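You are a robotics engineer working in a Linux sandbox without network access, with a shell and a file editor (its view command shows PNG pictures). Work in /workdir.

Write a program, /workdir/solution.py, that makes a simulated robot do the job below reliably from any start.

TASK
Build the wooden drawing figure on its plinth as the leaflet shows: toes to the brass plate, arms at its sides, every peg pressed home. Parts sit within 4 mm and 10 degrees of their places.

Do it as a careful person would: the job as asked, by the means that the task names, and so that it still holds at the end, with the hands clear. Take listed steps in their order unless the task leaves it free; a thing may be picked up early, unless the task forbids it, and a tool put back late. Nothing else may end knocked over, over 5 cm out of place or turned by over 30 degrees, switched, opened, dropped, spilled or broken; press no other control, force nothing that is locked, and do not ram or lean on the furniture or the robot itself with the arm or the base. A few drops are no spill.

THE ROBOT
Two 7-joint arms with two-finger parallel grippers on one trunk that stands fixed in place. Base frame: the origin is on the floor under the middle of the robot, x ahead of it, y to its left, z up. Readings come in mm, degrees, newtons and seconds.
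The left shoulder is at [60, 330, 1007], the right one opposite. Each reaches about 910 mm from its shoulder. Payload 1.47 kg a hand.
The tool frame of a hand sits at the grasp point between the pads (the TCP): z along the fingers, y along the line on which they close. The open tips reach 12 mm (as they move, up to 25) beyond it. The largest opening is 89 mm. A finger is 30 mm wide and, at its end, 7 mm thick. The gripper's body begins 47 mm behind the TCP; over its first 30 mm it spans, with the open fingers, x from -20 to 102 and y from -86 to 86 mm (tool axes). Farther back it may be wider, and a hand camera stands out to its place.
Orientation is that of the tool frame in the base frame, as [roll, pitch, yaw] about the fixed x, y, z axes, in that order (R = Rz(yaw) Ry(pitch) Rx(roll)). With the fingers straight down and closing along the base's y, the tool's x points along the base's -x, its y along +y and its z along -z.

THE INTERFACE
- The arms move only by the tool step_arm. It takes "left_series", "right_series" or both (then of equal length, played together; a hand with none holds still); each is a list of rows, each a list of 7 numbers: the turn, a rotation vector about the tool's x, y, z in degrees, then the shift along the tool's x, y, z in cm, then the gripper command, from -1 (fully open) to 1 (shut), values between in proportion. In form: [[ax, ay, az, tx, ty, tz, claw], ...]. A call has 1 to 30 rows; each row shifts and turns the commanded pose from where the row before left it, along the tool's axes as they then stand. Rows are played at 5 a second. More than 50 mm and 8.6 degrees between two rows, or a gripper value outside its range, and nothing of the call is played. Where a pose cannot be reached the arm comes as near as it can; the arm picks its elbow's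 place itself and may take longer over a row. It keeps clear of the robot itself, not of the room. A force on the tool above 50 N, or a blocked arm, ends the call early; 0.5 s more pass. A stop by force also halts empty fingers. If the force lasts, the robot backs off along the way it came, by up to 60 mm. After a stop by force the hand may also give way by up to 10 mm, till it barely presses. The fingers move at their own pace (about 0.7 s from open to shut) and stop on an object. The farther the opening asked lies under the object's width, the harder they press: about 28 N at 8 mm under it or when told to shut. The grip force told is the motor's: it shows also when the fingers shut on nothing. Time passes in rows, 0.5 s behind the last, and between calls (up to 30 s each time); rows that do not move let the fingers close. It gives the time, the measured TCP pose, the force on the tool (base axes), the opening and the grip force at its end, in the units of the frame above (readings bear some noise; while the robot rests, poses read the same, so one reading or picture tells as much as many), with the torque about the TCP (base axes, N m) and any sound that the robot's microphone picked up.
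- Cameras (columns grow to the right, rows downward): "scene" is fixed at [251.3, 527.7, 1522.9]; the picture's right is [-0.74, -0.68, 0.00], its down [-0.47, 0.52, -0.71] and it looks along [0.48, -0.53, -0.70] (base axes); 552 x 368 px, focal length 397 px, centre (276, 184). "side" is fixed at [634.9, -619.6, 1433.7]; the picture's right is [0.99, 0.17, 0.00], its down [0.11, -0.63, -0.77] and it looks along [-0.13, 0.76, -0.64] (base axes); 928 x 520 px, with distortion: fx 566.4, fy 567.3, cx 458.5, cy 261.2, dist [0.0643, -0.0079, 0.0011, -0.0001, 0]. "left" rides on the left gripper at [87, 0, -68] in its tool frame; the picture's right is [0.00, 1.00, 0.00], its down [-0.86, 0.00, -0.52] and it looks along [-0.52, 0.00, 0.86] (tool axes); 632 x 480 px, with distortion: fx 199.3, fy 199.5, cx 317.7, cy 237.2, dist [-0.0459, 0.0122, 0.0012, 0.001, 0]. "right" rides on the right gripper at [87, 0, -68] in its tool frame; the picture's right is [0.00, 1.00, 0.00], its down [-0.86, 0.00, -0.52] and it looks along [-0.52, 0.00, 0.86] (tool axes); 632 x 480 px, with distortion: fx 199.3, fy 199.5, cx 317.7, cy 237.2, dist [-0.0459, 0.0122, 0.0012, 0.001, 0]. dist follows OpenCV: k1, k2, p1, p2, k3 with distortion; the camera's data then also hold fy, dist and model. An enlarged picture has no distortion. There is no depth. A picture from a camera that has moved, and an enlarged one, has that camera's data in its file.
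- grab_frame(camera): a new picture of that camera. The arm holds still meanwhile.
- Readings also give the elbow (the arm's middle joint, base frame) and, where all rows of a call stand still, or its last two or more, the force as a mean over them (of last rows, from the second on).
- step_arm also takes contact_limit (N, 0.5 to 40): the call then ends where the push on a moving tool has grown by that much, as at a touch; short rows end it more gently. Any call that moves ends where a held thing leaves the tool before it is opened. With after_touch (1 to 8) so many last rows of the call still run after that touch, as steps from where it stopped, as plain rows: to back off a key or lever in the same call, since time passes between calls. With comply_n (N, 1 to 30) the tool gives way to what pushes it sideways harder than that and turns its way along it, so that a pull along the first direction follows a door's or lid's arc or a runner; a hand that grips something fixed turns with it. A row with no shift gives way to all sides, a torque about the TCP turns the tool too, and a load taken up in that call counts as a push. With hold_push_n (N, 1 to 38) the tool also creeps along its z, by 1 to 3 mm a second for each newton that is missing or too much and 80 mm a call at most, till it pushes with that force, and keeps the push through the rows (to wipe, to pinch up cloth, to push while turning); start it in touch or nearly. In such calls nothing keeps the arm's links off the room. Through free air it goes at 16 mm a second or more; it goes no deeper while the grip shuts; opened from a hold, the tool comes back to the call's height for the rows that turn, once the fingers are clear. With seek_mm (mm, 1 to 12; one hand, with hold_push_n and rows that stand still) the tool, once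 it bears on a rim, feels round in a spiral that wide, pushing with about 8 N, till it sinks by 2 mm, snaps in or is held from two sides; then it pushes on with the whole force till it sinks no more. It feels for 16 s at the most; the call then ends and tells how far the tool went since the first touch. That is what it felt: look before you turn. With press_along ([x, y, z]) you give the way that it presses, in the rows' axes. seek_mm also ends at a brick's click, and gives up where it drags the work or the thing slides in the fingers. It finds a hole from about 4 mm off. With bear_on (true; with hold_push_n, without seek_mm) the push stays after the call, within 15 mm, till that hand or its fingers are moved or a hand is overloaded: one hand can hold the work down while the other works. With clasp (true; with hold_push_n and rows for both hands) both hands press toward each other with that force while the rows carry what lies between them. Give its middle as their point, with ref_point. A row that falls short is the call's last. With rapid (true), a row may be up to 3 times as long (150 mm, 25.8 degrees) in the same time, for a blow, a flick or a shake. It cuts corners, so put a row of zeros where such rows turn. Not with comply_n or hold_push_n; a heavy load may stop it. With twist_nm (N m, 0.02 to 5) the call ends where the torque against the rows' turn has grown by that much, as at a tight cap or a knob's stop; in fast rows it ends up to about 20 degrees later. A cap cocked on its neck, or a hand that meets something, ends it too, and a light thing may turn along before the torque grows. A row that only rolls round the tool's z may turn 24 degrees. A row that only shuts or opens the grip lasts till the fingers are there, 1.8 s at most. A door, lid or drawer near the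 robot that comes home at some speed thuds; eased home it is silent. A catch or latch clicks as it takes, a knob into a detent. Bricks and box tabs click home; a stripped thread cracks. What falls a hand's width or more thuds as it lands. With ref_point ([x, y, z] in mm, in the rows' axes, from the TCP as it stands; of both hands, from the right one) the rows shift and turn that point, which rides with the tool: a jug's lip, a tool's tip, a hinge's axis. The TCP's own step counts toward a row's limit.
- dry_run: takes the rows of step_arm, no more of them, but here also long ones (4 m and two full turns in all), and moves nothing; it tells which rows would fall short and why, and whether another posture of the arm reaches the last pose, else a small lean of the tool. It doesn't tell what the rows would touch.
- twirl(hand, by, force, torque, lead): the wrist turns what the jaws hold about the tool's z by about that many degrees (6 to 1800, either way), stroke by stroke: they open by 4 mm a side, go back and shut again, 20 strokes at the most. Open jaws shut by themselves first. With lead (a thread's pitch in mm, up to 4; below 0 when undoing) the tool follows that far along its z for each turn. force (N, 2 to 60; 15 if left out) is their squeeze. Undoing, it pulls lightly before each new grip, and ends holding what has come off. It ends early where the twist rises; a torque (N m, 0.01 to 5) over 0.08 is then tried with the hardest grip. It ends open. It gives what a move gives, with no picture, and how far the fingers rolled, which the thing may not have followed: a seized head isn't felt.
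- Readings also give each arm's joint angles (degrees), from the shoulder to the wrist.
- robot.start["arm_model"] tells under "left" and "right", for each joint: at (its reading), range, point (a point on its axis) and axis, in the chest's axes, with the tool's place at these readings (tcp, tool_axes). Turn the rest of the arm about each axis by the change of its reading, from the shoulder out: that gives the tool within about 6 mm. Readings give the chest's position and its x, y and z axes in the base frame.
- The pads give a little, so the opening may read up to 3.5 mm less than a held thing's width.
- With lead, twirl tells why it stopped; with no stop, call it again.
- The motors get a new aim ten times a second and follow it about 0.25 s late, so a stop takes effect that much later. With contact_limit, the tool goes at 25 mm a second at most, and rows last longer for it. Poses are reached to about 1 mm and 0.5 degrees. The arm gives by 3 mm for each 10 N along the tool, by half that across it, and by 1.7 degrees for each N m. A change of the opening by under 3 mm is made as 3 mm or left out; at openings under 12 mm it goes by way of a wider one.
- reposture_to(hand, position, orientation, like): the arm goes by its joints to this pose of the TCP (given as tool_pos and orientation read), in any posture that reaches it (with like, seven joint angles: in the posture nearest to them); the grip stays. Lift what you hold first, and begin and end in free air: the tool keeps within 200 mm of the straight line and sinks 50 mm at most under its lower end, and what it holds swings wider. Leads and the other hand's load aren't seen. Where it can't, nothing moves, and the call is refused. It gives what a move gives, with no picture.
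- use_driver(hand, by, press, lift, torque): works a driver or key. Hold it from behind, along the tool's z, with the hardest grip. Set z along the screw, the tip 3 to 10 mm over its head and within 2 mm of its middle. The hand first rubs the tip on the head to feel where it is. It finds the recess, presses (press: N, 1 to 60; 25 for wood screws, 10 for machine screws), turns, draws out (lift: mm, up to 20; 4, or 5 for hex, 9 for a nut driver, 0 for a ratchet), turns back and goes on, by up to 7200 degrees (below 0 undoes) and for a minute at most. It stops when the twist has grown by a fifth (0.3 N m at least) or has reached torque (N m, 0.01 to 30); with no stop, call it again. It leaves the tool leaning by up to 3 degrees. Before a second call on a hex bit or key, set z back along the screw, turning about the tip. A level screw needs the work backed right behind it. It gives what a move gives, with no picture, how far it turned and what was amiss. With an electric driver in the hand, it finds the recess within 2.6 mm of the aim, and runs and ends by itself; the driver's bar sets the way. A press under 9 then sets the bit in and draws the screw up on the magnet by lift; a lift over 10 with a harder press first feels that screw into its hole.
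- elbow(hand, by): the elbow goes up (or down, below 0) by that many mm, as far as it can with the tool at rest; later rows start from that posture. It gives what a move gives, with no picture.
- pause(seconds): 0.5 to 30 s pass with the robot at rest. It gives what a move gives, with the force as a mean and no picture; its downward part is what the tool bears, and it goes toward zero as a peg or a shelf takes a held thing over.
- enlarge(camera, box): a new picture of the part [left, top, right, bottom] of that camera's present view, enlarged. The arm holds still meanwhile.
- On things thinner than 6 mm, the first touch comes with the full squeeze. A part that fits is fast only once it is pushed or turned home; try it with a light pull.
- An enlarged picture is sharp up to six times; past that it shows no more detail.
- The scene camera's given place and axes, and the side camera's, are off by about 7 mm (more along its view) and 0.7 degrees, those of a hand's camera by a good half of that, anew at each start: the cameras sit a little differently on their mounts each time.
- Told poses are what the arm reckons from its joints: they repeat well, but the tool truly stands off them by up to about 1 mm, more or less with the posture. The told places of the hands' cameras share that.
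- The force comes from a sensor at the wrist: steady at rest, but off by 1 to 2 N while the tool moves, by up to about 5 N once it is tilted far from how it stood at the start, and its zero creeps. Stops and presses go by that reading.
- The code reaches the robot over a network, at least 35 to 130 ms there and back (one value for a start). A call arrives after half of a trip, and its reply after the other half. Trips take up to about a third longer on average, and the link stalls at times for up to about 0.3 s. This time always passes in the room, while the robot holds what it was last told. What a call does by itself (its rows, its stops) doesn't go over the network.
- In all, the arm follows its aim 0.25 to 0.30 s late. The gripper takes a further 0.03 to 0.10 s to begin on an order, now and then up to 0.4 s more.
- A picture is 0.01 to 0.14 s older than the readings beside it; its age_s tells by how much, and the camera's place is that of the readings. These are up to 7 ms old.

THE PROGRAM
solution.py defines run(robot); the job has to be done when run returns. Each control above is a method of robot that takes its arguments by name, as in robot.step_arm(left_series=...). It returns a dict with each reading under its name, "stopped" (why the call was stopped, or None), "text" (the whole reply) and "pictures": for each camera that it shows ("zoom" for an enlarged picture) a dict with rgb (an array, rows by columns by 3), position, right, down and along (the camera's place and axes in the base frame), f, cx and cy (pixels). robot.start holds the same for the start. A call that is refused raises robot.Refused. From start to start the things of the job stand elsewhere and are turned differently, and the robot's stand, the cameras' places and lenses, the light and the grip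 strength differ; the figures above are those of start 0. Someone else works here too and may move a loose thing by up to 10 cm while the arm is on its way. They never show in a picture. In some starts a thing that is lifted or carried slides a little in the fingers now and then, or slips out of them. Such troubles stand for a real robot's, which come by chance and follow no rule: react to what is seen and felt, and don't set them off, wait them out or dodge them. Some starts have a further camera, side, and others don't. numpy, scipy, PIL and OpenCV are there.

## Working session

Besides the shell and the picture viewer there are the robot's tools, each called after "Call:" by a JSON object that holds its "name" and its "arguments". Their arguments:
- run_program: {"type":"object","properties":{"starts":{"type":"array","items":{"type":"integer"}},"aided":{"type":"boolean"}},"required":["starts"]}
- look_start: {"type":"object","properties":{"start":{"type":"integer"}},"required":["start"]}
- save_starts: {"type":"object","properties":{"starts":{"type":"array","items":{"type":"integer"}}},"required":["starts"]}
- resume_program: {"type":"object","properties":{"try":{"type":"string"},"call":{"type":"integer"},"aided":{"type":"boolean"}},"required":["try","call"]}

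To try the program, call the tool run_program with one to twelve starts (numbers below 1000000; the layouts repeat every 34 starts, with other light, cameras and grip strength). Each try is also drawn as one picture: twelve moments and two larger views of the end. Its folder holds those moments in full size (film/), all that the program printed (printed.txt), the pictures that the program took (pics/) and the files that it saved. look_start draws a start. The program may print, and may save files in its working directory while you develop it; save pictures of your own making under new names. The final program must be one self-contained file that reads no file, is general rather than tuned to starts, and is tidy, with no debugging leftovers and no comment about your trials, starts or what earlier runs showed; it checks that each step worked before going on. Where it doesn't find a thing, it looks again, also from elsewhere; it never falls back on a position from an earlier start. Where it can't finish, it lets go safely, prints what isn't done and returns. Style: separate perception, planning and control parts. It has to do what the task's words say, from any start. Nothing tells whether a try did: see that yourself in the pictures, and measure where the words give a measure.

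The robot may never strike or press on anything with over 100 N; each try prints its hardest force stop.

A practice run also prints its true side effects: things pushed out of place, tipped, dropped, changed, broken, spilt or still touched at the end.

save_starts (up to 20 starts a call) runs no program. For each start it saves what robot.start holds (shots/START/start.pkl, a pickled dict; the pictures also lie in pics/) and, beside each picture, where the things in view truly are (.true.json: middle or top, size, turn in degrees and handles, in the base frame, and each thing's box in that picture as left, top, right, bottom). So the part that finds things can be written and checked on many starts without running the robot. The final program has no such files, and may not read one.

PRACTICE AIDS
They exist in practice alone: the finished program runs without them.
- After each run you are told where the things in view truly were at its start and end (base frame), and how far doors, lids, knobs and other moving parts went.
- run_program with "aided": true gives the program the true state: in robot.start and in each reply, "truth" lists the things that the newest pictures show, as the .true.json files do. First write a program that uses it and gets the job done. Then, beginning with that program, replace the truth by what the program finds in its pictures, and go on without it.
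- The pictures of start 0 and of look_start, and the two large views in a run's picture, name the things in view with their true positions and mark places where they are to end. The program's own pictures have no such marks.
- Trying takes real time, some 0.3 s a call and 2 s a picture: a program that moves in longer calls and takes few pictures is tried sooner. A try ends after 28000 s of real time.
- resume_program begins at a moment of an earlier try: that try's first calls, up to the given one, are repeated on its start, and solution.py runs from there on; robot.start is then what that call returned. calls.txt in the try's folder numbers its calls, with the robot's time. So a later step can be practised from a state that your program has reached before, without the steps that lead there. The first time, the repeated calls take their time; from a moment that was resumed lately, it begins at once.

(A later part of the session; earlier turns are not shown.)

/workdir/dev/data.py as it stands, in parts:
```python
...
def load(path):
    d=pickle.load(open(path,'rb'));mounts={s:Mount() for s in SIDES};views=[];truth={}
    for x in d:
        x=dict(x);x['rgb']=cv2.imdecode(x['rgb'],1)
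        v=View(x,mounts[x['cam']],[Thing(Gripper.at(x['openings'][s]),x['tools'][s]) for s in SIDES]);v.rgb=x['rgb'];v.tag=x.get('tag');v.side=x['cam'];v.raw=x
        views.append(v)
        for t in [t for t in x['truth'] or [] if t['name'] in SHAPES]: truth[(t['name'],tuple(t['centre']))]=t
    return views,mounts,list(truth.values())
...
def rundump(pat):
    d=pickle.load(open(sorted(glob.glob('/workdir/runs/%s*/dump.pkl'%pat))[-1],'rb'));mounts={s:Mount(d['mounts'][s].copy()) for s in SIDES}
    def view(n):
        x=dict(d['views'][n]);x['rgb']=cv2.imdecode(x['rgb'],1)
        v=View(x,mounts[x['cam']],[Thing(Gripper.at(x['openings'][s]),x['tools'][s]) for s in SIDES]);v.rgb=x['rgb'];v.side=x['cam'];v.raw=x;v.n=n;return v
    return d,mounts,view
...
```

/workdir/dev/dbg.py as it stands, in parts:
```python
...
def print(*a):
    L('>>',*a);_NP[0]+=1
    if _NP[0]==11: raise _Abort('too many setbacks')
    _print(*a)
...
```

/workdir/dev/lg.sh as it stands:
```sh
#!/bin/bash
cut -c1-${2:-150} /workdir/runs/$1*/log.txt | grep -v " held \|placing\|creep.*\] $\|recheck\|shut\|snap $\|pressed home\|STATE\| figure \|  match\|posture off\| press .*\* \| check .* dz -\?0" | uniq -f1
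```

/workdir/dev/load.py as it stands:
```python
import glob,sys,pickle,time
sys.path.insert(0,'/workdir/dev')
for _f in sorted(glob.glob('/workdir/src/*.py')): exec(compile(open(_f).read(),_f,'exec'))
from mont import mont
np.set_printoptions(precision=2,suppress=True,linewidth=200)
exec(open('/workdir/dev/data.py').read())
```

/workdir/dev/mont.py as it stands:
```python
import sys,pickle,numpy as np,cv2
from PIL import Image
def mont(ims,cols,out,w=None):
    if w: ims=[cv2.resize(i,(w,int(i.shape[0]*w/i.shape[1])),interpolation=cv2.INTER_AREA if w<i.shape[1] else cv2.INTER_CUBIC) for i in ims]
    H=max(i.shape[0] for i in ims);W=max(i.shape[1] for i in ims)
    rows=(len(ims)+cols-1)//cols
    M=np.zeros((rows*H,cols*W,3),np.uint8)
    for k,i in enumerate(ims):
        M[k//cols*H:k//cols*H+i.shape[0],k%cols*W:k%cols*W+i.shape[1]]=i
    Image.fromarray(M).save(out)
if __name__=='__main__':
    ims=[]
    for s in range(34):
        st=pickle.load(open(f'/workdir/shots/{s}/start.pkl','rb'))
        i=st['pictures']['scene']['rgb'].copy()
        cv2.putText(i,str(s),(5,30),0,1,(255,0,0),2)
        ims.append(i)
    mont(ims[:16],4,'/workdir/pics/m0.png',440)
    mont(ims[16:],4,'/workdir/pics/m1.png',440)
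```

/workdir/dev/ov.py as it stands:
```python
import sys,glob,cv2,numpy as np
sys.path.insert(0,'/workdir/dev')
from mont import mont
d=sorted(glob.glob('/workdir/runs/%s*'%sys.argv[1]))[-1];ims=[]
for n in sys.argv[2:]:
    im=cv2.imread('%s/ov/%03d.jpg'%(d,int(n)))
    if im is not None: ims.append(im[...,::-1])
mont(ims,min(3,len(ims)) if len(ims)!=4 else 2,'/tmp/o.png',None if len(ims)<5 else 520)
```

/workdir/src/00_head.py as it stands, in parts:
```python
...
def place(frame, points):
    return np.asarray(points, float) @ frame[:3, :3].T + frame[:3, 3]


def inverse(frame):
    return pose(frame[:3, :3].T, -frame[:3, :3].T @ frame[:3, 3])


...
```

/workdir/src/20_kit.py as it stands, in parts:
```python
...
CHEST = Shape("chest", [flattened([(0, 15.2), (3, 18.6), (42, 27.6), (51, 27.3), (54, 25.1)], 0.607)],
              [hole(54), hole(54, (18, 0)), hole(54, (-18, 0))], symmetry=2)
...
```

View /tmp/o.png

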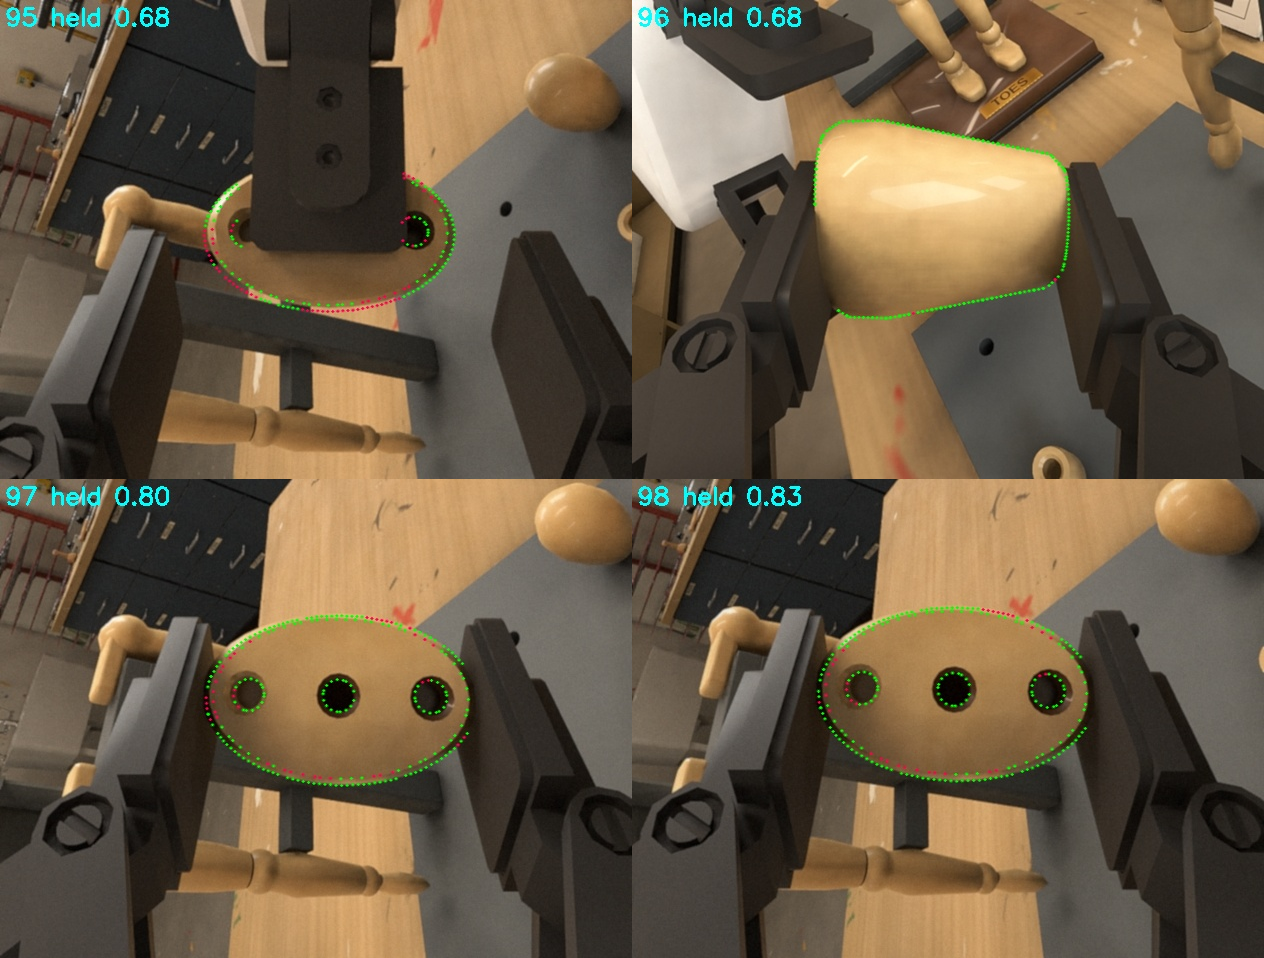

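```bash
cd /workdir; cat src/60_space.py; cat > /tmp/a.py <<'EOF'
exec(open('/workdir/dev/load.py').read())
d,mounts,view=rundump('037_start15')
ev=[e for e in d['events'] if e[0]=='held' and e[1]=='chest']
for e in ev[:6]:
    tool=e[4];H=inverse(tool)@e[3];H0=inverse(tool)@e[2]
    print(e[5],'pinch in tool',place(H0,(0,0,44)).round(1),place(H,(0,0,44)).round(1),'z axis',H0[:3,2].round(2),H[:3,2].round(2))
v=view(97);print([ (t['centre'],t.get('yaw'),t.get('size')) for t in v.raw['truth'] if 'chest' in t['name']], place(ev[3][3],CHEST.middle), place(ev[3][2],CHEST.middle))
EOF
python3 /tmp/a.py
```

```text
# ======================================================================================================================
# PLANNING
# ======================================================================================================================

# What may stand on the table before it has been seen.
UNSEEN = [Thing(Shape("unseen", [block(300, half_y, 0, height)], spacing=100), seat(x + 300, y, TABLE))
          for x, y, half_y, height in ((400, 0, 500, 100), (520, 0, 500, 180), (780, 200, 300, 270))]


class Relief:
    """The height of all that stands on the table, seen from above in cells of 1 mm."""

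    CORNER, SIZE, COARSE = np.array([200, -700]), (850, 1400), 5

    def __init__(self, things):
        self.heights = np.full(self.SIZE, TABLE, np.float32)
        self.heights[970 - self.CORNER[0]:] = 1010  # the furniture behind the table
        self._grown = {}
        for thing in things:
            for hull in thing.shape.hulls:
                self._add(hull, thing.pose)

    def _add(self, hull, frame):
        corners = place(frame, hull.corners)[:, :2] - self.CORNER
        low = np.clip(corners.min(0).astype(int) - 1, 0, self.SIZE)
        high = np.clip(corners.max(0).astype(int) + 3, 0, self.SIZE)
        cells = np.stack(np.meshgrid(*map(np.arange, low, high), indexing="ij"), -1) + self.CORNER
        origins = place(inverse(frame), np.dstack([cells, np.zeros(cells.shape[:2])]))
        bottom, top = hull.span(origins, frame[2, :3], 0.2)
        window = self.heights[low[0]:high[0], low[1]:high[1]]
        np.maximum(window, np.where(top > bottom, top, 0), out=window, casting="unsafe")

    def headroom(self, points, margin):
        """How high each point is over all that lies within a margin beside it."""
        cell = 1 if margin < 10 else self.COARSE
        if margin not in self._grown:
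            pooled = cv2.dilate(self.heights, np.ones((cell, cell), np.uint8))[::cell, ::cell]
            offsets = np.arange(-int(margin / cell), int(margin / cell) + 1) * cell
            self._grown[margin] = cv2.dilate(pooled, (np.hypot(*np.meshgrid(offsets, offsets)) <= margin).astype(np.uint8))
        heights = self._grown[margin]
        rows, columns = (np.clip((points[..., n] - self.CORNER[n]) / cell + 0.5, 0, heights.shape[n] - 1).astype(np.int32)
                         for n in (0, 1))
        return points[..., 2] - heights[rows, columns]


def awkwardness(side, joints):
    """A cost for postures: low for a high elbow and for joints that are far from their ends."""
    linkage = LINKAGES[side]
    elbow = linkage.links(joints)[4]
    return ((1300 - elbow[..., 2]) / 120 + (joints[..., 0] / 110) ** 2 + (joints[..., 2] / 90) ** 2
            + 0.4 * (joints[..., 4] / 90) ** 2 + (np.maximum(0, 40 - linkage.slack(joints)) / 14) ** 2
            + (np.maximum(0, 58 - joints[..., 3]) / 12) ** 2 + (np.maximum(0, joints[..., 5] - 110) / 12) ** 2)


class Space:
    """Where one arm is free to be, given the things on the table, the other arm and what the hand carries."""

    BERTH = 22  # kept around the hand on its way through the air
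    GAP = 35  # kept to the other arm
    POST = np.array([30.0, 0.0])

    def __init__(self, side, relief, other_joints=None, opening=FULL_OPENING, load=None):
        self.side, self.linkage, self.relief = side, LINKAGES[side], relief
        self.other_balls = None if other_joints is None else LINKAGES[other(side)].balls(other_joints)
        self.hand = np.concatenate([Gripper.at(opening).coarse] + ([] if load is None else [load]))
        self.gap = self.GAP

    def _arm_room(self, joints):
        """The room to spare between the links and each of: the table, the trunk, the own arm and the other arm."""
        balls, radii = self.linkage.balls(joints), Linkage.RADII
        links, sizes = balls[..., 3:10, :], radii[3:10]
        rooms = [(self.relief.headroom(links, 60) - sizes - 8).min(-1), (self.relief.headroom(links, 85) - sizes / 2).min(-1),
                 (np.linalg.norm(balls[..., 2:, :2] - self.POST, axis=-1) - radii[2:] - 70).min(-1),
                 gaps(balls[..., 8:, :], radii[8:], balls[..., :4, :], radii[:4]).min((-1, -2)),
                 gaps(balls[..., 11:, :], radii[11:], balls[..., 4:7, :], radii[4:7]).min((-1, -2))]
        if self.other_balls is not None:
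            rooms.append(gaps(balls, radii, self.other_balls, radii).min((-1, -2)) - self.gap)
        return np.stack(rooms, -1)

    def _room(self, joints):
        """The same, and that between the hand and the table."""
        *_, tool, _, _, tcp = self.linkage.links(joints)
        points = tcp[..., None, :] + self.hand @ np.swapaxes(tool, -1, -2)
        below = self.relief.headroom(points, self.BERTH).min(-1, keepdims=True) - self.BERTH + 5
        return np.concatenate([self._arm_room(joints), below], -1)

    def arm_clear(self, joints):
        return (self._arm_room(joints) > 0).all(-1)

    def rise_needed(self, tool):
        """How far the hand has to go up from a pose to be in free air."""
        return max(0.0, self.BERTH + 3 - self.relief.headroom(place(tool, self.hand), self.BERTH + 5).min())

    def within_reach(self, target):
        return np.linalg.norm(place(target, -Linkage.HAND[2] * Z) - self.linkage.shoulder) < 720

    def effort(self, target):
        """The cost of the best posture for a tool pose; infinite where there is none."""
        joints = self.linkage.postures(target, step=7.0) if self.within_reach(target) else []
        return awkwardness(self.side, joints[self.arm_clear(joints)]).min(initial=np.inf) if len(joints) else np.inf

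    def posture(self, target, near=None, rise=0.0):
        """The best posture for a tool pose, as it stands a given height over the pose, and its cost."""
        joints = self.linkage.postures(target)
        joints = joints[self.arm_clear(joints)]
        costs = awkwardness(self.side, joints)
        if near is not None:
            costs = costs + (((joints - near) / [90, 90, 90, 120, 150, 150, 200]) ** 2).sum(-1)
        for n in np.argsort(costs)[:6:2]:
            above = self.linkage.follow(joints[n], shifted(target, rise * Z)) if rise else joints[n]
            if above is not None and self.arm_clear(above) and np.abs(above - joints[n]).max() < 30 + rise / 3:
                return above, costs[n]
        return None, np.inf

    def passable(self, a, b):
        """Whether the straight line between two postures is free. Where room lacks at an end, it has to grow from there."""
        count = int(np.abs((b - a) * [1, 1, 1, 1, 0.6, 0.6, 0.3]).max() / 1.5) + 2
        room = self._room(np.linspace(a, b, count + 1))
        least = np.minimum(np.maximum.accumulate(room), np.maximum.accumulate(room[::-1])[::-1]) - 3
        return (room > np.minimum(least, 0)).all()

    def route(self, start, goal, random):
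        """Postures to pass through on straight lines in joint space; None where no way is found."""
        if self._room(goal).min() < -self.gap:
            return None
        if self.passable(start, goal):
            return [goal]
        trees = [[start]], [[goal]]
        for attempt in range(600):
            grown, far = trees[attempt % 2], trees[1 - attempt % 2]
            branch = grown[random.integers(len(grown)) if attempt > 40 else 0]
            if attempt % 4 < 2:
                shift = random.normal(0, 50, 3) + (-40, 0, 90)
                node = self.linkage.follow(branch[-1], shifted(self.linkage.tool(branch[-1]), shift))
            else:
                node = branch[-1] + (far[0][0] - branch[-1]) * random.uniform(0, 0.6) + random.normal(0, 15, 7)
            if node is None or self.linkage.slack(node) < 8 or self._room(node).min() < 0 or not self.passable(branch[-1], node):
                continue
            grown.append(branch + [node])
            for twig in (far[0], far[-1]):
                if self.passable(node, twig[-1]):
                    path = grown[-1] + twig[::-1]
                    return self._straightened(path[::-1] if attempt % 2 else path)
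        return None

    def _straightened(self, path):
        result, here = [], 0
        while here < len(path) - 1:
            here = next(n for n in range(len(path) - 1, here, -1) if n == here + 1 or self.passable(path[here], path[n]))
            result.append(path[here])
        return result


def gaps(a, a_radii, b, b_radii):
    return np.linalg.norm(a[..., :, None, :] - b[..., None, :, :], axis=-1) - a_radii[:, None] - b_radii

[92] pinch in tool [  0.  -17.   16.6] [ -0.1 -17.4  18.1] z axis [ 0. -1.  0.] [-0.02 -1.    0.01]
[93, 94] pinch in tool [ -0.1 -17.4  18.1] [ -1.8 -17.3  17.4] z axis [-0.02 -1.    0.01] [-0.02 -1.    0.01]
[95, 96] pinch in tool [ -1.8 -17.3  17.4] [ -2.  -17.3  17.5] z axis [-0.02 -1.    0.01] [-0.02 -1.    0.01]
[97] pinch in tool [-0.  -0.  10.9] [-2.2  2.5 13.2] z axis [ 0.71 -0.   -0.71] [ 0.77 -0.07 -0.64]
[98] pinch in tool [-2.2  2.5 13.2] [-2.2  2.4 13.1] z axis [ 0.77 -0.07 -0.64] [ 0.77 -0.07 -0.64]
[99] pinch in tool [-2.2  2.4 13.1] [-2.   2.3 13. ] z axis [ 0.77 -0.07 -0.64] [ 0.76 -0.07 -0.64]
[([626.0, -183.0, 868.0], 178.0, [55.0, 33.0, 54.0])] [ 626.13 -181.52  863.9 ] [ 625.02 -181.6   868.83]
```

```bash
cd /workdir; sed -n '1,75p' runs/037_start21/log.txt | cut -c1-200 | grep -v "  match\|STATE"; sed -n '/1575 DONE/,/1694 LAY/p' runs/037_start21/log.txt | cut -c1-200
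```

```text
 138 surveyed cpu 21 missing [] plinth [635.4  66.4] -173.4 leaflet [833. 245.] -90
 138 PLAN foot lean 0 [556. 241. 764.] left direct cost 2.62 w 16.10 open 32.10 tilt 15 cpu 1
 149 recheck foot 0.80 [ 0.3 -1.7  0.1] [ 0.2 -0.  -0.1] v 14
 154 creep left [-1.4 -0.3 -0.9] F [0.5 0.4 0.1] 
 156 shut left 18.00
 159 held foot 0.91 [0.3 1.2 0.2] [ 2.3 -0.7 -2.1] v [15] cpu 0
 159 placing None
 159 >> foot: it can't be placed from this grip
 159 LAY
 169 creep left [ 0.7 -0.3  0.6] F [-0.5 -0.5  0.7] 
 185 PLAN foot lean 16 [590. 453. 752.] left direct cost 2.79 w 16.10 open 32.10 tilt 31 cpu 1
 192 recheck foot 0.80 [-1.4  1.7  0.4] [-0.6  0.8 -0.3] v 18
 196 creep left [ 0.2  0.5 -0.2] F [ 0.2  0.1 -0.3] 
 197 shut left 17.70
 200 held foot 0.88 [-0.2  1.  -0.1] [ 1.4  0.6 -0.4] v [19] cpu 0
 200 placing ('left', 1.5, array([ 0.1, -0.3, -1. ]))
 210 creep left [ 0.2 -0.1 -1. ] F [-0.1  0.5  0.5] 
 227 held foot 0.62 [-0.4 -0.2  0.2] [ 1.4 -0.5  2.5] v [20, 21, 22] cpu 0
 227 figure [ 1.6  1.  -0. ] 0.73 0.75 dev [ 1.6  1.  -0. ] v [20, 21, 22] eyes [(92, 42), (-97, 42), (180, 15)]
 229 creep left [ 0.2 -0.2 -0.2] F [ 0.  -0.1  0.3] 
 233 creep left [ 0.2 -0.1  3.9] F [0.4 0.1 0.4] STOP
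 236 press 0 1.4:0 -0.5:0 -0.5:-0 lat 0.5 off [-0.2 -0.3]
 236 seated foot 0.64 [-0.1  0.2  0.9] [2.2 0.1 0.5] v [23, 24]
 247 press 22 4.5:0 3.5:0 3.4:2 3.1:5 2.7:9 2.7:13 2.4:17 1.6:20 -0.7:22 -0.2:1 lat 1.4 off [-0.3 -0.6]
 247 held foot 0.56 [ 0.2  0.2 -1.8] [-0.6 -2.  -1.2] v [25, 26] cpu 1
 247 figure [-0.4 -0.3  0.1] 0.67 0.70 dev [-0.4 -0.3  0.1] v [25, 26] eyes [(93, 34), (180, 15)]
 251 seated foot 0.62 [0.3 0.  0.3] [ 0.1 -0.7  2.2] v [27, 28]
 251 check right foot dz 0.3 yaw -2.2 v 28 0.49 cam [-1.1  0.1  0.5]
 254 shut left 0.00
 258 figure [-1.8 -2.3 -0.5] 0.80 0.75 dev [-0.5 -0.1  0.5] v [29] eyes [(26, 53)]
 263 creep left [ 0.2 -0.5  0.5] F [-0.1  0.1  0.2] STOP
 268    ! step_arm heard: snap 
 270 press 15 5.4:3 5.3:6 5.1:9 5.0:13 4.2:15* 4.4:1 lat 0.7 off [-0.6  0.7]
 271 DONE right foot
 271 PLAN foot lean 93 [690. 375. 749.] left MOVE cost 13.56 w 41.55 open 57.55 tilt 0 cpu 2
 280 recheck foot 0.80 [ 3.  -0.7 -0.3] [-0.4 -0.4  0.1] v 30
 284 creep left [-0.3 -0.4  0.3] F [-0.1  0.   0.6] 
 285 shut left 39.10
 288 LAY
 294 creep left [0.3 0.4 0.1] F [0.3 0.3 0.7] 
 320 PLAN foot lean 92 [650. 453. 749.] left MOVE cost 12.55 w 30.96 open 46.96 tilt 0 cpu 2
 333 recheck foot 0.84 [-0.9 -0.5  0.2] [-1.3 -2.3  0.5] v 33
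 337 creep left [-0.8  0.3  0.5] F [-0.2 -0.2  0.2] 
 339 shut left 30.70
 341 LAY
 346 creep left [0.4 0.4 0.4] F [-0.1  0.1  0.5] STOP
 366 PLAN foot lean 92 [648. 451. 749.] left MOVE cost 12.55 w 30.96 open 46.96 tilt 0 cpu 2
 374 recheck foot 0.85 [2.6 0.7 0.2] [-1.1 -1.1 -0. ] v 36
 378 creep left [ 0.4 -0.5 -0. ] F [-0.2  0.3 -0.2] 
 380 shut left 30.70
 383 LAY
 386 creep left [ 0.4  0.2 15.7] F [0.3 0.  0.7] STOP
 475 recheck chest 0.66 [ 0.2 -1.1  0.5] [ 0.1 -0.8  0.1] v 39
 518 surveyed cpu 22 missing [] plinth [635.1  66.3] -173.4 leaflet [833. 245.] -90
 518 PLAN foot lean 95 [651. 424. 750.] left HANDOVER cost 13.12 w 8.30 open 24.30 tilt 6 cpu 0
 529 recheck foot 0.82 [ 0.6 -1.9 -0.2] [ 0.9  0.3 -0.5] v 49
 534 creep left [-0.3 -0.5  0.4] F [0.3 0.1 0.4] 
 534 shut left 8.40
 537 held foot 0.84 [0.2 1.4 0.1] [ 1.1 -0.6 -2.6] v [50] cpu 0
 537 placing None
 537 HANDOVER [593.   3. 874.] w 16.10 gap 8.18
 556 held foot 0.83 [-1.   0.1 -1.1] [-0.9  0.9 -0.2] v [51, 52] cpu 0
1575 DONE right arm
1575 STATE state_1575.pkl 1575.4 left arm
1575 PLAN arm lean 89 [604.  11. 748.] left MOVE cost 14.11 w 36.95 open 43.95 tilt 0 cpu 0
1585 recheck arm 0.84 [ 1.4 -1.1  0. ] [-0.9 -0.4 -0. ] v 161
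1599 creep left [ 0.4 -0.2  3.5] F [0.2 0.1 0. ] STOP
1599 >> arm: the fingers met something on their way down
1615   match arm 0.81 [606.  10. 749.] [605.  10. 748.] lean 89 [162, 163]
1615 STATE state_1615.pkl 1615.1 left arm
1615 PLAN arm lean 89 [605.  10. 748.] left MOVE cost 16.08 w 36.95 open 52.95 tilt 20 cpu 0
1626 recheck arm 0.33 [-1.2  0.8 -0.1] [0.5 1.  1.2] v 164
1626 >> arm: it is not where it was seen
1640   match arm 0.79 [604.  12. 747.] [605.  10. 748.] lean 89 [165, 166]
1640 STATE state_1640.pkl 1640.0 left arm
1640 PLAN arm lean 89 [605.  10. 748.] left MOVE cost 15.87 w 36.96 open 52.96 tilt 20 cpu 0
1654 recheck arm 0.32 [-0.8  0.3 -0.1] [1.  1.2 1.4] v 167
1654 >> arm: it is not where it was seen
1670   match arm 0.77 [604.  12. 747.] [605.  11. 748.] lean 89 [168, 169]
1670 STATE state_1669.pkl 1669.8 left arm
1670 PLAN arm lean 89 [605.  11. 748.] left MOVE cost 14.23 w 36.96 open 43.96 tilt 0 cpu 0
1683 recheck arm 0.74 [-1.2  2.5  0. ] [-0.3 -0.1  0. ] v 170
1687 creep left [-0.1 -0.2 -1. ] F [0.1 0.1 0.2] 
1689 shut left 35.70
1694 LAY
```

```bash
cd /workdir; dev/lg.sh 037_start3 170 | grep -v seated; echo =====;  dev/lg.sh 037_start26 170 | grep -v seated; echo; dev/lg.sh 037_start15 170 | grep -v seated | head -48
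```

```text
 171 surveyed cpu 29 missing [] plinth [603.6  95.4] 85.7 leaflet [833. 279.] -90
 171 PLAN foot lean 1 [556. 321. 764.] left direct cost 2.92 w 16.10 open 32.10 tilt 1 cpu 1
 242 creep left [ 0.4 -0.   5.2] F [0.2 0.5 0. ] STOP
 245 press -0 3.8:2 -0.9:-0(2,-1) -0.9:1 lat 2.0 off [-0.2  0.5]
 256 DONE left foot
 256 PLAN foot lean 93 [698. 380. 749.] left MOVE cost 12.82 w 39.55 open 55.55 tilt 0 cpu 2
 286 LAY
 322 PLAN foot lean 93 [644. 446. 749.] left HANDOVER cost 10.84 w 8.30 open 24.30 tilt 5 cpu 1
 345 HANDOVER [565.   3. 862.] w 16.10 gap 2.52
 374 handed right
 409 creep right [0.1 0.2 4.8] F [-0.1 -0.5 -0.3] STOP
 412 press 0 3.4:2 -1.4:0(2,1) -1.9:0 lat 2.8 off [-0.7 -0. ]
 423 DONE right foot
 423 PLAN shin lean 85 [510. 358. 749.] left direct cost 7.27 w 19.10 open 26.10 tilt 5 cpu 1
 501 DONE left shin
 501 PLAN shin lean 85 [521. 193. 749.] left HANDOVER cost 11.91 w 72.00 open 88.00 tilt 5 cpu 3
 526 HANDOVER [548.   8. 922.] w 19.60 gap 8.05
 555 handed right
 606 DONE right shin
 606 PLAN thigh lean 0 [615. 241. 786.] left direct cost 1.31 w 26.20 open 42.20 tilt 15 cpu 4
 697 DONE left thigh
 697 PLAN thigh lean 0 [670. 321. 786.] left direct cost 1.51 w 26.20 open 42.20 tilt 15 cpu 2
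 766 DONE right thigh
 766 PLAN pelvis lean 0 [592. -55. 770.] left direct cost 4.23 w 35.20 open 51.20 tilt 30 cpu 0
 854 press 23 3.1:0 2.1:1 2.0:3 2.1:8 2.0:11 2.0:16 1.9:20 1.3:23 1.3:1 lat 1.0 off [-0.3  0.3]
 884 press 30 4.0:2 4.0:6 3.9:11 3.9:16 3.9:21 3.9:26 3.9:30 4.0:1 lat 0.6 off [0.  0.1]
 886 DONE pelvis
 886 PLAN waist ball lean 0 [532. -57. 763.] left direct cost 2.30 w 28.10 open 44.10 tilt 0 cpu 1
 968 DONE waist ball
 968 PLAN chest lean 0 [ 616. -137.  784.] right direct cost 1.77 w 33.50 open 49.50 tilt 30 cpu 0
1049 DONE chest
1049 PLAN neck lean 0 [ 547. -110.  761.] left direct cost 4.14 w 14.80 open 30.80 tilt 0 cpu 1
1132 DONE neck
1132 PLAN arm lean 0 [658. -47. 842.] right direct cost 3.14 w 19.60 open 35.60 tilt 30 cpu 1
1268 DONE left arm
1268 PLAN arm lean 1 [ 675. -103.  841.] right direct cost 2.40 w 19.60 open 35.60 tilt 46 cpu 1
1357 check right arm dz 1.0 yaw -0.7 v 137 0.44 cam [-0.  -0.5  0.2]
1389 DONE right arm
1389 PLAN head lean 1 [ 563. -163.  773.] right direct cost 1.42 w 28.00 open 44.00 tilt 30 cpu 2
1460 creep right [0.2 0.5 4.7] F [-0.3  0.2  1. ] STOP
1465 press 8 3.2:3 2.3:5 1.1:8 1.3:1 lat 0.7 off [0.3 0.3]
1490 creep right [-0.1 -0.2  4.2] F [0.  0.  1.2] STOP
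1495 press 9 2.6:3 2.0:6 0.4:9 0.6:3 lat 0.6 off [ 0.1 -0.4]
1502 DONE head
1521 real 1075 cpu 143
=====
 209 surveyed cpu 37 missing [] plinth [704.7 -63.8] -97.0 leaflet [883. 129.] -90
 209 PLAN foot lean 0 [606. 170. 764.] left direct cost 3.11 w 16.10 open 32.10 tilt 15 cpu 1
 275 DONE right foot
 275 PLAN foot lean 93 [566. 122. 749.] left MOVE cost 13.24 w 39.47 open 55.47 tilt 0 cpu 1
 294 LAY
 322 PLAN foot lean 92 [602. 287. 749.] left HANDOVER cost 12.10 w 8.30 open 24.30 tilt 3 cpu 1
 338 HANDOVER [616.   5. 860.] w 16.10 gap 7.33
 361 handed right
 402 creep right [0.2 0.5 5. ] F [0.1 0.  0.3] STOP
 405 press 0 1.6:0 -0.4:0 -0.3:0 lat 0.2 off [0.2 0.3]
 417 DONE left foot
 417 PLAN shin lean 1 [720.  89. 785.] left direct cost 2.04 w 19.60 open 35.60 tilt 30 cpu 3
 500 DONE right shin
 500 PLAN shin lean 84 [716. 233. 749.] left MOVE cost 13.56 w 72.05 open 88.05 tilt 0 cpu 1
 522 LAY
 555 PLAN shin lean 85 [693. 288. 749.] left direct cost 4.48 w 19.60 open 35.60 tilt 55 cpu 1
 649 DONE left shin
 649 PLAN thigh lean 0 [665.  90. 786.] left direct cost 1.82 w 26.20 open 42.20 tilt 30 cpu 3
 711 DONE right thigh
 711 PLAN thigh lean 85 [773. 152. 752.] left HANDOVER cost 12.03 w 74.00 open 88.80 tilt 45 cpu 2
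 743 HANDOVER [604.   8. 850.] w 26.20 gap 10.26
 771 handed right
 812 DONE left thigh
 812 PLAN pelvis lean 0 [ 650. -212.  770.] right direct cost 4.59 w 35.20 open 51.20 tilt 30 cpu 0
 898 press 19 2.4:0 1.9:3 1.9:8 1.9:12 1.9:17 1.9:21 -2.8:19 -2.7:1 lat 0.4 off [0.4 0.9]
 930 press 33 3.8:1 3.8:3 3.7:6 3.7:10 3.7:14 3.7:18 3.6:22 3.6:26 3.6:29 3.6:33 3.9:1 lat 0.9 off [-0.5  0. ]
 931 DONE pelvis
 931 PLAN waist ball lean 53 [563. -74. 752.] right direct cost 3.48 w 28.10 open 44.10 tilt 23 cpu 1
1012 press 25 4.8:3 4.1:6 3.7:10 3.3:14 3.2:18 3.1:21 3.0:25 3.1:2 lat 0.9 off [ 0.2 -0.9]
1016 check waist ball dz 1.4 yaw 0.0 v 105 0.68 cam [ 0.6 -0.2 -0.2]
1039 DONE waist ball
1039 PLAN chest lean 98 [ 699. -349.  764.] right HANDOVER cost 11.74 w 54.00 open 70.00 tilt 11 cpu 2
1066 HANDOVER [610.   0. 846.] w 33.50 gap 1.97
1097 handed right
1097 HANDOVER [609.  -0. 847.] w 33.50 gap 2.17
1110 handed left
1147 DONE chest
1147 PLAN neck lean 0 [ 592. -254.  761.] right direct cost 5.87 w 14.80 open 30.80 tilt 15 cpu 1
1226 DONE neck
1226 PLAN arm lean 0 [ 716. -221.  841.] right direct cost 3.38 w 19.60 open 35.60 tilt 45 cpu 1
1314 check right arm dz 1.0 yaw 1.0 v 143 0.53 cam [-0.9  0.5  0. ]
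1338 DONE right arm
1338 PLAN arm lean 1 [ 718. -280.  841.] right direct cost 2.53 w 19.60 open 35.60 tilt 45 cpu 1
1430 DONE left arm
1430 PLAN head lean 0 [ 594. -309.  773.] right direct cost 1.39 w 28.00 open 44.00 tilt 30 cpu 1
1496 creep right [ 0.3 -0.1  4.5] F [-0.3  0.   1.2] STOP
1499 press 7 3.0:3 2.3:7 2.8:2 lat 0.4 off [0.4 0. ]
1519 creep right [ 1.1 -0.1  5.1] F [-0.2 -0.2  1. ] STOP
1523 press 7 3.5:3 2.5:7 2.5:2 lat 0.3 off [1.1 0. ]
1551 creep right [ 0.3 -0.6  4.5] F [0.  0.  1.2] STOP
1555 press 9 2.9:3 2.2:6 0.6:9 0.7:3 lat 0.4 off [ 1.6 -0.7]
1563 DONE head
1579 real 1130 cpu 155

 167 surveyed cpu 28 missing [] plinth [678.5  12.5] 0.9 leaflet [883. 115.] -87
 167 PLAN foot lean 0 [606. 140. 764.] left direct cost 3.50 w 16.10 open 32.10 tilt 15 cpu 1
 247 DONE left foot
 247 PLAN foot lean 94 [563. 238. 749.] left MOVE cost 12.94 w 39.42 open 55.42 tilt 0 cpu 2
 266 LAY
 300 PLAN foot lean 93 [606. 341. 749.] left HANDOVER cost 12.69 w 8.30 open 24.30 tilt 5 cpu 1
 320 HANDOVER [619.   5. 860.] w 16.10 gap 8.09
 346 handed right
 398 DONE right foot
 398 PLAN shin lean 0 [665. 221. 786.] left direct cost 1.72 w 19.60 open 35.60 tilt 30 cpu 6
 484 DONE left shin
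 484 PLAN shin lean 0 [720. 140. 785.] left direct cost 1.89 w 19.60 open 35.60 tilt 30 cpu 2
 554 DONE right shin
 554 PLAN thigh lean 0 [720. 221. 786.] left direct cost 1.73 w 26.20 open 42.20 tilt 30 cpu 3
 614 DONE left thigh
 614 PLAN thigh lean 85 [558. 108. 752.] right direct cost 4.15 w 23.10 open 39.10 tilt 55 cpu 1
 691 creep right [0.3 0.2 3.4] F [-0.4 -0.4 -0.5] STOP
 694 press 0 0.4:0 -1.0:0 -0.8:-0 lat 0.5 off [0.5 0.3]
 705 DONE right thigh
 705 PLAN pelvis lean 0 [ 654. -161.  770.] right direct cost 4.65 w 35.20 open 51.20 tilt 30 cpu 0
 773 press 19 2.2:1 2.2:3 2.2:6 2.1:10 2.1:14 1.0:16 -0.1:19 -0.0:3 lat 0.7 off [-0.5  0.8]
 818 press 32 3.8:2 3.8:5 3.7:9 3.7:13 3.7:17 3.7:20 3.7:24 3.6:28 3.6:32 3.8:1 lat 1.0 off [-0.5  0.1]
 819 DONE pelvis
 819 PLAN waist ball lean 1 [ 595. -151.  763.] right direct cost 3.24 w 28.10 open 44.10 tilt 14 cpu 1
 898 DONE waist ball
 898 PLAN chest lean 82 [ 729. -304.  755.] right HANDOVER cost 12.57 w 54.00 open 70.00 tilt 12 cpu 2
 922 HANDOVER [ 648. -191.  858.] w 55.20 gap 6.99
 956 handed left
 956 >> chest: it can't be placed from this grip
 956 LAY
 956 >> while recovering: there is no free spot for it
 956 >> chest: it can't be placed from this grip
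 956 LAY
 956 >> while recovering: there is no free spot for it
 956 >> chest: it can't be placed from this grip
 956 LAY
 956 >> while recovering: there is no free spot for it
 956 >> chest: it can't be placed from this grip
 956 LAY
 956 >> while recovering: there is no free spot for it
 956 >> chest: it can't be placed from this grip
 956 LAY
 956 >> while recovering: there is no free spot for it
 956 >> chest: it can't be placed from this grip
 956 >> Traceback (most recent call last):
  File "solution.py", line 2147, in run
    self.advance(max(waiting, key=self._urgency))
    ~~~~~~~~~~~~^^^^^^^^^^^^^^^^^^^^^^^^^^^^^^^^^
```

```bash
cd /workdir; sed -n '/1430 DONE/,$p' runs/037_start26/log.txt | cut -c1-200; sed -n '/1389 DONE/,$p' runs/037_start3/log.txt | cut -c1-200;  python3 dev/ov.py 037_start21 161 164 167 170; cat src/85_rig.py
```

```text
1430 DONE left arm
1430 STATE state_1429.pkl 1429.7 head
1430 PLAN head lean 0 [ 594. -309.  773.] right direct cost 1.39 w 28.00 open 44.00 tilt 30 cpu 1
1443 recheck head 0.92 [-0.5  1.2  0.4] [-0.  -0.4 -0.4] v 160
1448 creep right [-0.4  1.5  0.2] F [-0.1  0.1 -0.1] 
1450 shut right 27.30
1452 held head 0.96 [-0.5  0.3 -0.1] [ 0.4 -1.5 -0.1] v [161] cpu 0
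1452 placing ('right', 1.2, array([ 0.4,  0.3, -0.9]))
1466 creep right [-0.9  1.5 -0.4] F [ 0.4 -0.1 -0.1] 
1489 held head 0.83 [-0.4 -0.2  1.1] [-2.5  1.6  0.4] v [162, 163, 164] cpu 0
1489 figure [-0.1 -0.5 -0.4] 0.63 0.80 0.83 dev [-0.9 -0.8 -0. ] v [162, 163, 164] eyes [(53, 75), (174, 16), (81, 15)]
1491 creep right [-0.1 -0.2 -0.3] F [ 0.  -0.1  0.1] 
1496 creep right [ 0.3 -0.1  4.5] F [-0.3  0.   1.2] STOP
1499 press 7 3.0:3 2.3:7 2.8:2 lat 0.4 off [0.4 0. ]
1513 held head 0.85 [ 0.2  0.1 -0. ] [-0.2 -0.6 -0.6] v [165, 166, 167] cpu 0
1513 figure [ 0.7  0.1 -0.1] 0.66 0.81 0.86 dev [-0.4 -0.8 -0. ] v [165, 166, 167] eyes [(42, 74), (82, 15), (173, 28)]
1515 creep right [-0.4 -0.3 -0.1] F [ 0.  -0.2 -0.2] 
1519 creep right [ 1.1 -0.1  5.1] F [-0.2 -0.2  1. ] STOP
1523 press 7 3.5:3 2.5:7 2.5:2 lat 0.3 off [1.1 0. ]
1545 held head 0.89 [0.1 0.2 0.9] [ 0.  -0.3 -0.2] v [168, 169, 170] cpu 0
1545 figure [-0.   0.2  0.4] 0.71 0.77 0.87 dev [-0.8 -0.7  0.2] v [168, 169, 170] eyes [(40, 74), (173, 28), (98, 14)]
1547 creep right [-0.4  0.1  0.1] F [ 0.1  0.2 -0.2] 
1551 creep right [ 0.3 -0.6  4.5] F [0.  0.  1.2] STOP
1555 press 9 2.9:3 2.2:6 0.6:9 0.7:3 lat 0.4 off [ 1.6 -0.7]
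1559    ! step_arm heard: snap 
1560 press 12 6.6:7 6.0:11 1.8:12* 2.0:2 lat 0.4 off [ 1.5 -1.5]
1563 seated head 0.81 [0.1 0.4 0.1] [ 0.2 -0.  -0. ] v [171, 172]
1563 check head dz 0.1 yaw 0.0 v 172 0.74 cam [-0.5  0.6  0.1]
1563 DONE head
1579 >> The figure is built.
1579 real 1130 cpu 155
1389 DONE right arm
1389 STATE state_1389.pkl 1389.3 head
1389 PLAN head lean 1 [ 563. -163.  773.] right direct cost 1.42 w 28.00 open 44.00 tilt 30 cpu 2
1400 recheck head 0.92 [0.1 0.9 0.9] [ 0.1 -0.7 -0.3] v 139
1405 creep right [-0.5 -0.6 -0.2] F [-0.7  0.4  0.2] 
1407 shut right 27.50
1410 held head 0.97 [0.2 0.2 0.2] [1.  0.3 0.2] v [140] cpu 0
1410 placing ('right', 1.2, array([ 0.3,  0.4, -0.9]))
1428 creep right [-0.1 -0.  -0.4] F [0.2 0.4 0. ] 
1453 held head 0.82 [-0.7 -0.3 -0.1] [ 1.2  0.3 -1.1] v [141, 142, 143] cpu 0
1453 figure [ 0.6  0.9 -0.2] 0.64 0.71 0.84 dev [ 0.5 -1.2 -0. ] v [141, 142, 143] eyes [(67, 72), (-165, 18), (99, 16)]
1456 creep right [ 0.1 -0.3 -0.2] F [ 0.  -0.8  0.2] 
1460 creep right [0.2 0.5 4.7] F [-0.3  0.2  1. ] STOP
1465 press 8 3.2:3 2.3:5 1.1:8 1.3:1 lat 0.7 off [0.3 0.3]
1483 held head 0.85 [ 0.2 -0.1  0. ] [ 0.4 -0.2 -0.5] v [144, 145, 146] cpu 0
1483 figure [-0.1  0.3  0. ] 0.66 0.73 0.86 dev [ 0.6 -1.3 -0.1] v [144, 145, 146] eyes [(70, 70), (99, 16), (-166, 17)]
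1485 creep right [ 0.1  0.3 -0.1] F [-0.2 -0.1 -0.1] 
1490 creep right [-0.1 -0.2  4.2] F [0.  0.  1.2] STOP
1495 press 9 2.6:3 2.0:6 0.4:9 0.6:3 lat 0.6 off [ 0.1 -0.4]
1498    ! step_arm heard: snap 
1500 press 11 6.6:7 5.7:11 1.5:11* 1.8:1 lat 0.4 off [-0.1 -0.7]
1502 seated head 0.77 [0.2 0.  0.3] [ 0.6 -0.3  0. ] v [147, 148]
1502 check head dz 0.3 yaw 0.0 v 148 0.64 cam [-0.3  0.4  0. ]
1502 DONE head
1521 >> The figure is built.
1521 real 1075 cpu 143


class Rig:
    """Both arms with their cameras: travels through free air and takes pictures."""

    # For the left camera, and mirrored for the right one: the eye, what it looks at, and which way is up.
    TOUR = np.array([((400, 70, 1060), (630, 200, 750), Z), ((670, 60, 1085), (620, 70, 750), -Y),
                     ((640, 320, 1085), (615, 260, 750), X), ((430, 420, 1060), (620, 170, 750), Z)])
    MIRRORS = {"left": np.array([1, 1, 1]), "right": np.array([1, -1, 1])}

    def __init__(self, robot):
        self.link = Link(robot)
        self.hands = {side: Hand(self.link, side) for side in SIDES}
        self.mounts = {side: Mount() for side in SIDES}
        self.lenses = {side: {key: robot.start["pictures"][side][key] for key in ("f", "cx", "cy")} for side in SIDES}
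        self.relief = Relief(UNSEEN)
        self.random = np.random.default_rng(0)

    def space(self, side, alone=False):
        hand, partner = self.hands[side], self.hands[other(side)]
        load = place(inverse(hand.hold.tool), hand.shape.skin[::12]) if hand.shape else None
        return Space(side, self.relief, None if alone else partner.joints, hand.opening, load)

    def withdraw(self, side):
        """Lifts a hand into free air: straight up, or as steeply as the arm's reach allows."""
        hand = self.hands[side]
        for _ in range(3):
            rise = self.space(side).rise_needed(hand.aim)
            if rise < 1:
                break
            inward = unit((hand.linkage.shoulder - hand.aim[:3, 3]) * (1, 1, 0))
            targets = [shifted(hand.aim, rise * (Z + slant * inward)) for slant in (0, 0.2, 0.5, 1, 2)]
            hand.move(next((target for target in targets if hand.linkage.follow(hand.joints, target) is not None), targets[0]))

    def park(self, side):
        hand, parked = self.hands[side], pose(DOWN @ turn(Y, 20), self.MIRRORS[side] * (350, 380, 1100))
        if apart(hand.tool, parked)[0] > 10:
            self.travel(side, self.space(side, alone=True).posture(parked)[0], make_way=False)

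    def travel(self, side, joints, make_way=True, beyond=()):
        """Goes through free air to a posture. The other arm makes way, also for the postures that are to follow."""
        if joints is None:
            raise Setback(f"the {side} arm has no posture for its next place")
        hand = self.hands[side]
        self.withdraw(side)
        way = np.vstack([np.linspace(hand.joints, joints, 30)[1:], *beyond])
        if make_way and not self.space(side).arm_clear(way).all():
            self.park(other(side))
        if not self._go(side, joints):
            raise Setback(f"the {side} arm found no free way")

    def _go(self, side, joints):
        """Follows a free way to a posture, and plans anew where the arm strays from it. Tells whether it got there."""
        hand = self.hands[side]
        for _ in range(4):
            route = self.space(side).route(hand.joints, joints, self.random)
            if route is None or all(hand.swing(posture) for posture in route):
                return route is not None
        return False

    def come_over(self, side, tool, least=0.0):
        """Brings a hand into free air straight over a pose, in a posture from which it can go down to it."""
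        hand, space = self.hands[side], self.space(side, alone=True)
        joints, _ = space.posture(tool, hand.joints, max(space.rise_needed(tool), least))
        below = None if joints is None else hand.linkage.follow(joints, tool)
        self.travel(side, joints, beyond=[] if below is None else [below])

    def observe(self, side, probes, covers, elevations, other_eyes=()):
        """Takes a camera to where it sees some points well. Tells whether there is such a place."""
        hand, partner, space = self.hands[side], self.hands[other(side)], self.space(side)
        space.gap += 10
        covers = covers + [Thing(Gripper.at(partner.opening), partner.tool)]
        self.withdraw(side)
        for joints in itertools.islice(viewpoints(space, hand.joints, probes, covers, elevations, other_eyes), 6):
            if self._go(side, joints):
                hand.rest()
                return True
        return False

    def sees(self, side, point):
        """Whether a point is near a camera and well within its picture."""
        right, down, along = EYE_AXES @ (place(inverse(self.hands[side].tool), point) - EYE)
        return along < 400 and abs(right) < 0.8 * along and abs(down) < 0.9 * along

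    def picture(self, side, centre, span):
        """An enlarged picture that is so many mm high around a point."""
        lens = self.lenses[side]
        right, down, along = EYE_AXES @ (place(inverse(self.hands[side].tool), centre) - EYE)
        pixel = np.array([lens["cx"], lens["cy"]]) + lens["f"] * np.array([right, down]) / along
        return self._enlarged(side, pixel, 480 * along / (lens["f"] * span))

    def _enlarged(self, side, pixel, zoom):
        size = np.array([632, 480])
        half = size / 2 / np.clip(zoom, 1.2, 6)
        pixel = np.clip(pixel, half, size - half)
        reply = self.link.call("enlarge", camera=side, box=np.r_[pixel - half, pixel + half].tolist())
        grippers = [Thing(Gripper.at(hand.opening), hand.tool) for hand in self.hands.values()]
        return View(reply["pictures"]["zoom"], self.mounts[side], grippers)

    def fingers(self, side):
        """A hand's fingers and a view of them, which shows how the camera sits, though hardly how far off."""
        hand = self.hands[side]
        hand.grip(40)
        view = self._enlarged(side, (self.lenses[side]["cx"], 300), 3)
        plates = Thing(finger_plates(hand.opening), hand.tool)
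        return Tie(plates, hand.tool, (0.3, 0.3, 3, 0.1, 0.1, 0.1), axes=turn_onto(Z, 20 * Z - EYE)), view

    def tour(self, spread):
        """Views of the whole table, from places that stray from the usual ones by about a spread."""
        views = []
        for side in SIDES:
            self.park(other(side))
            for eye, target, up in self.TOUR * self.MIRRORS[side]:
                eye = eye + spread * self.random.uniform(-1, 1, 3)
                space = self.space(side)
                for drawn in (0, 0.15, 0.3, 0.45):
                    tool = camera_pose(eye + drawn * (space.linkage.shoulder - eye) * (1, 1, 0), target, up)
                    rise = space.rise_needed(tool)
                    tool = camera_pose(place(tool, EYE) + 1.3 * rise * Z, target, up)
                    joints = None if space.rise_needed(tool) else space.posture(tool, self.hands[side].joints)[0]
                    if joints is not None:
                        self.travel(side, joints)
                        self.hands[side].rest()
                        views.append(self._enlarged(side, (self.lenses[side]["cx"], 172), 1.9))
                        break
        return views
```

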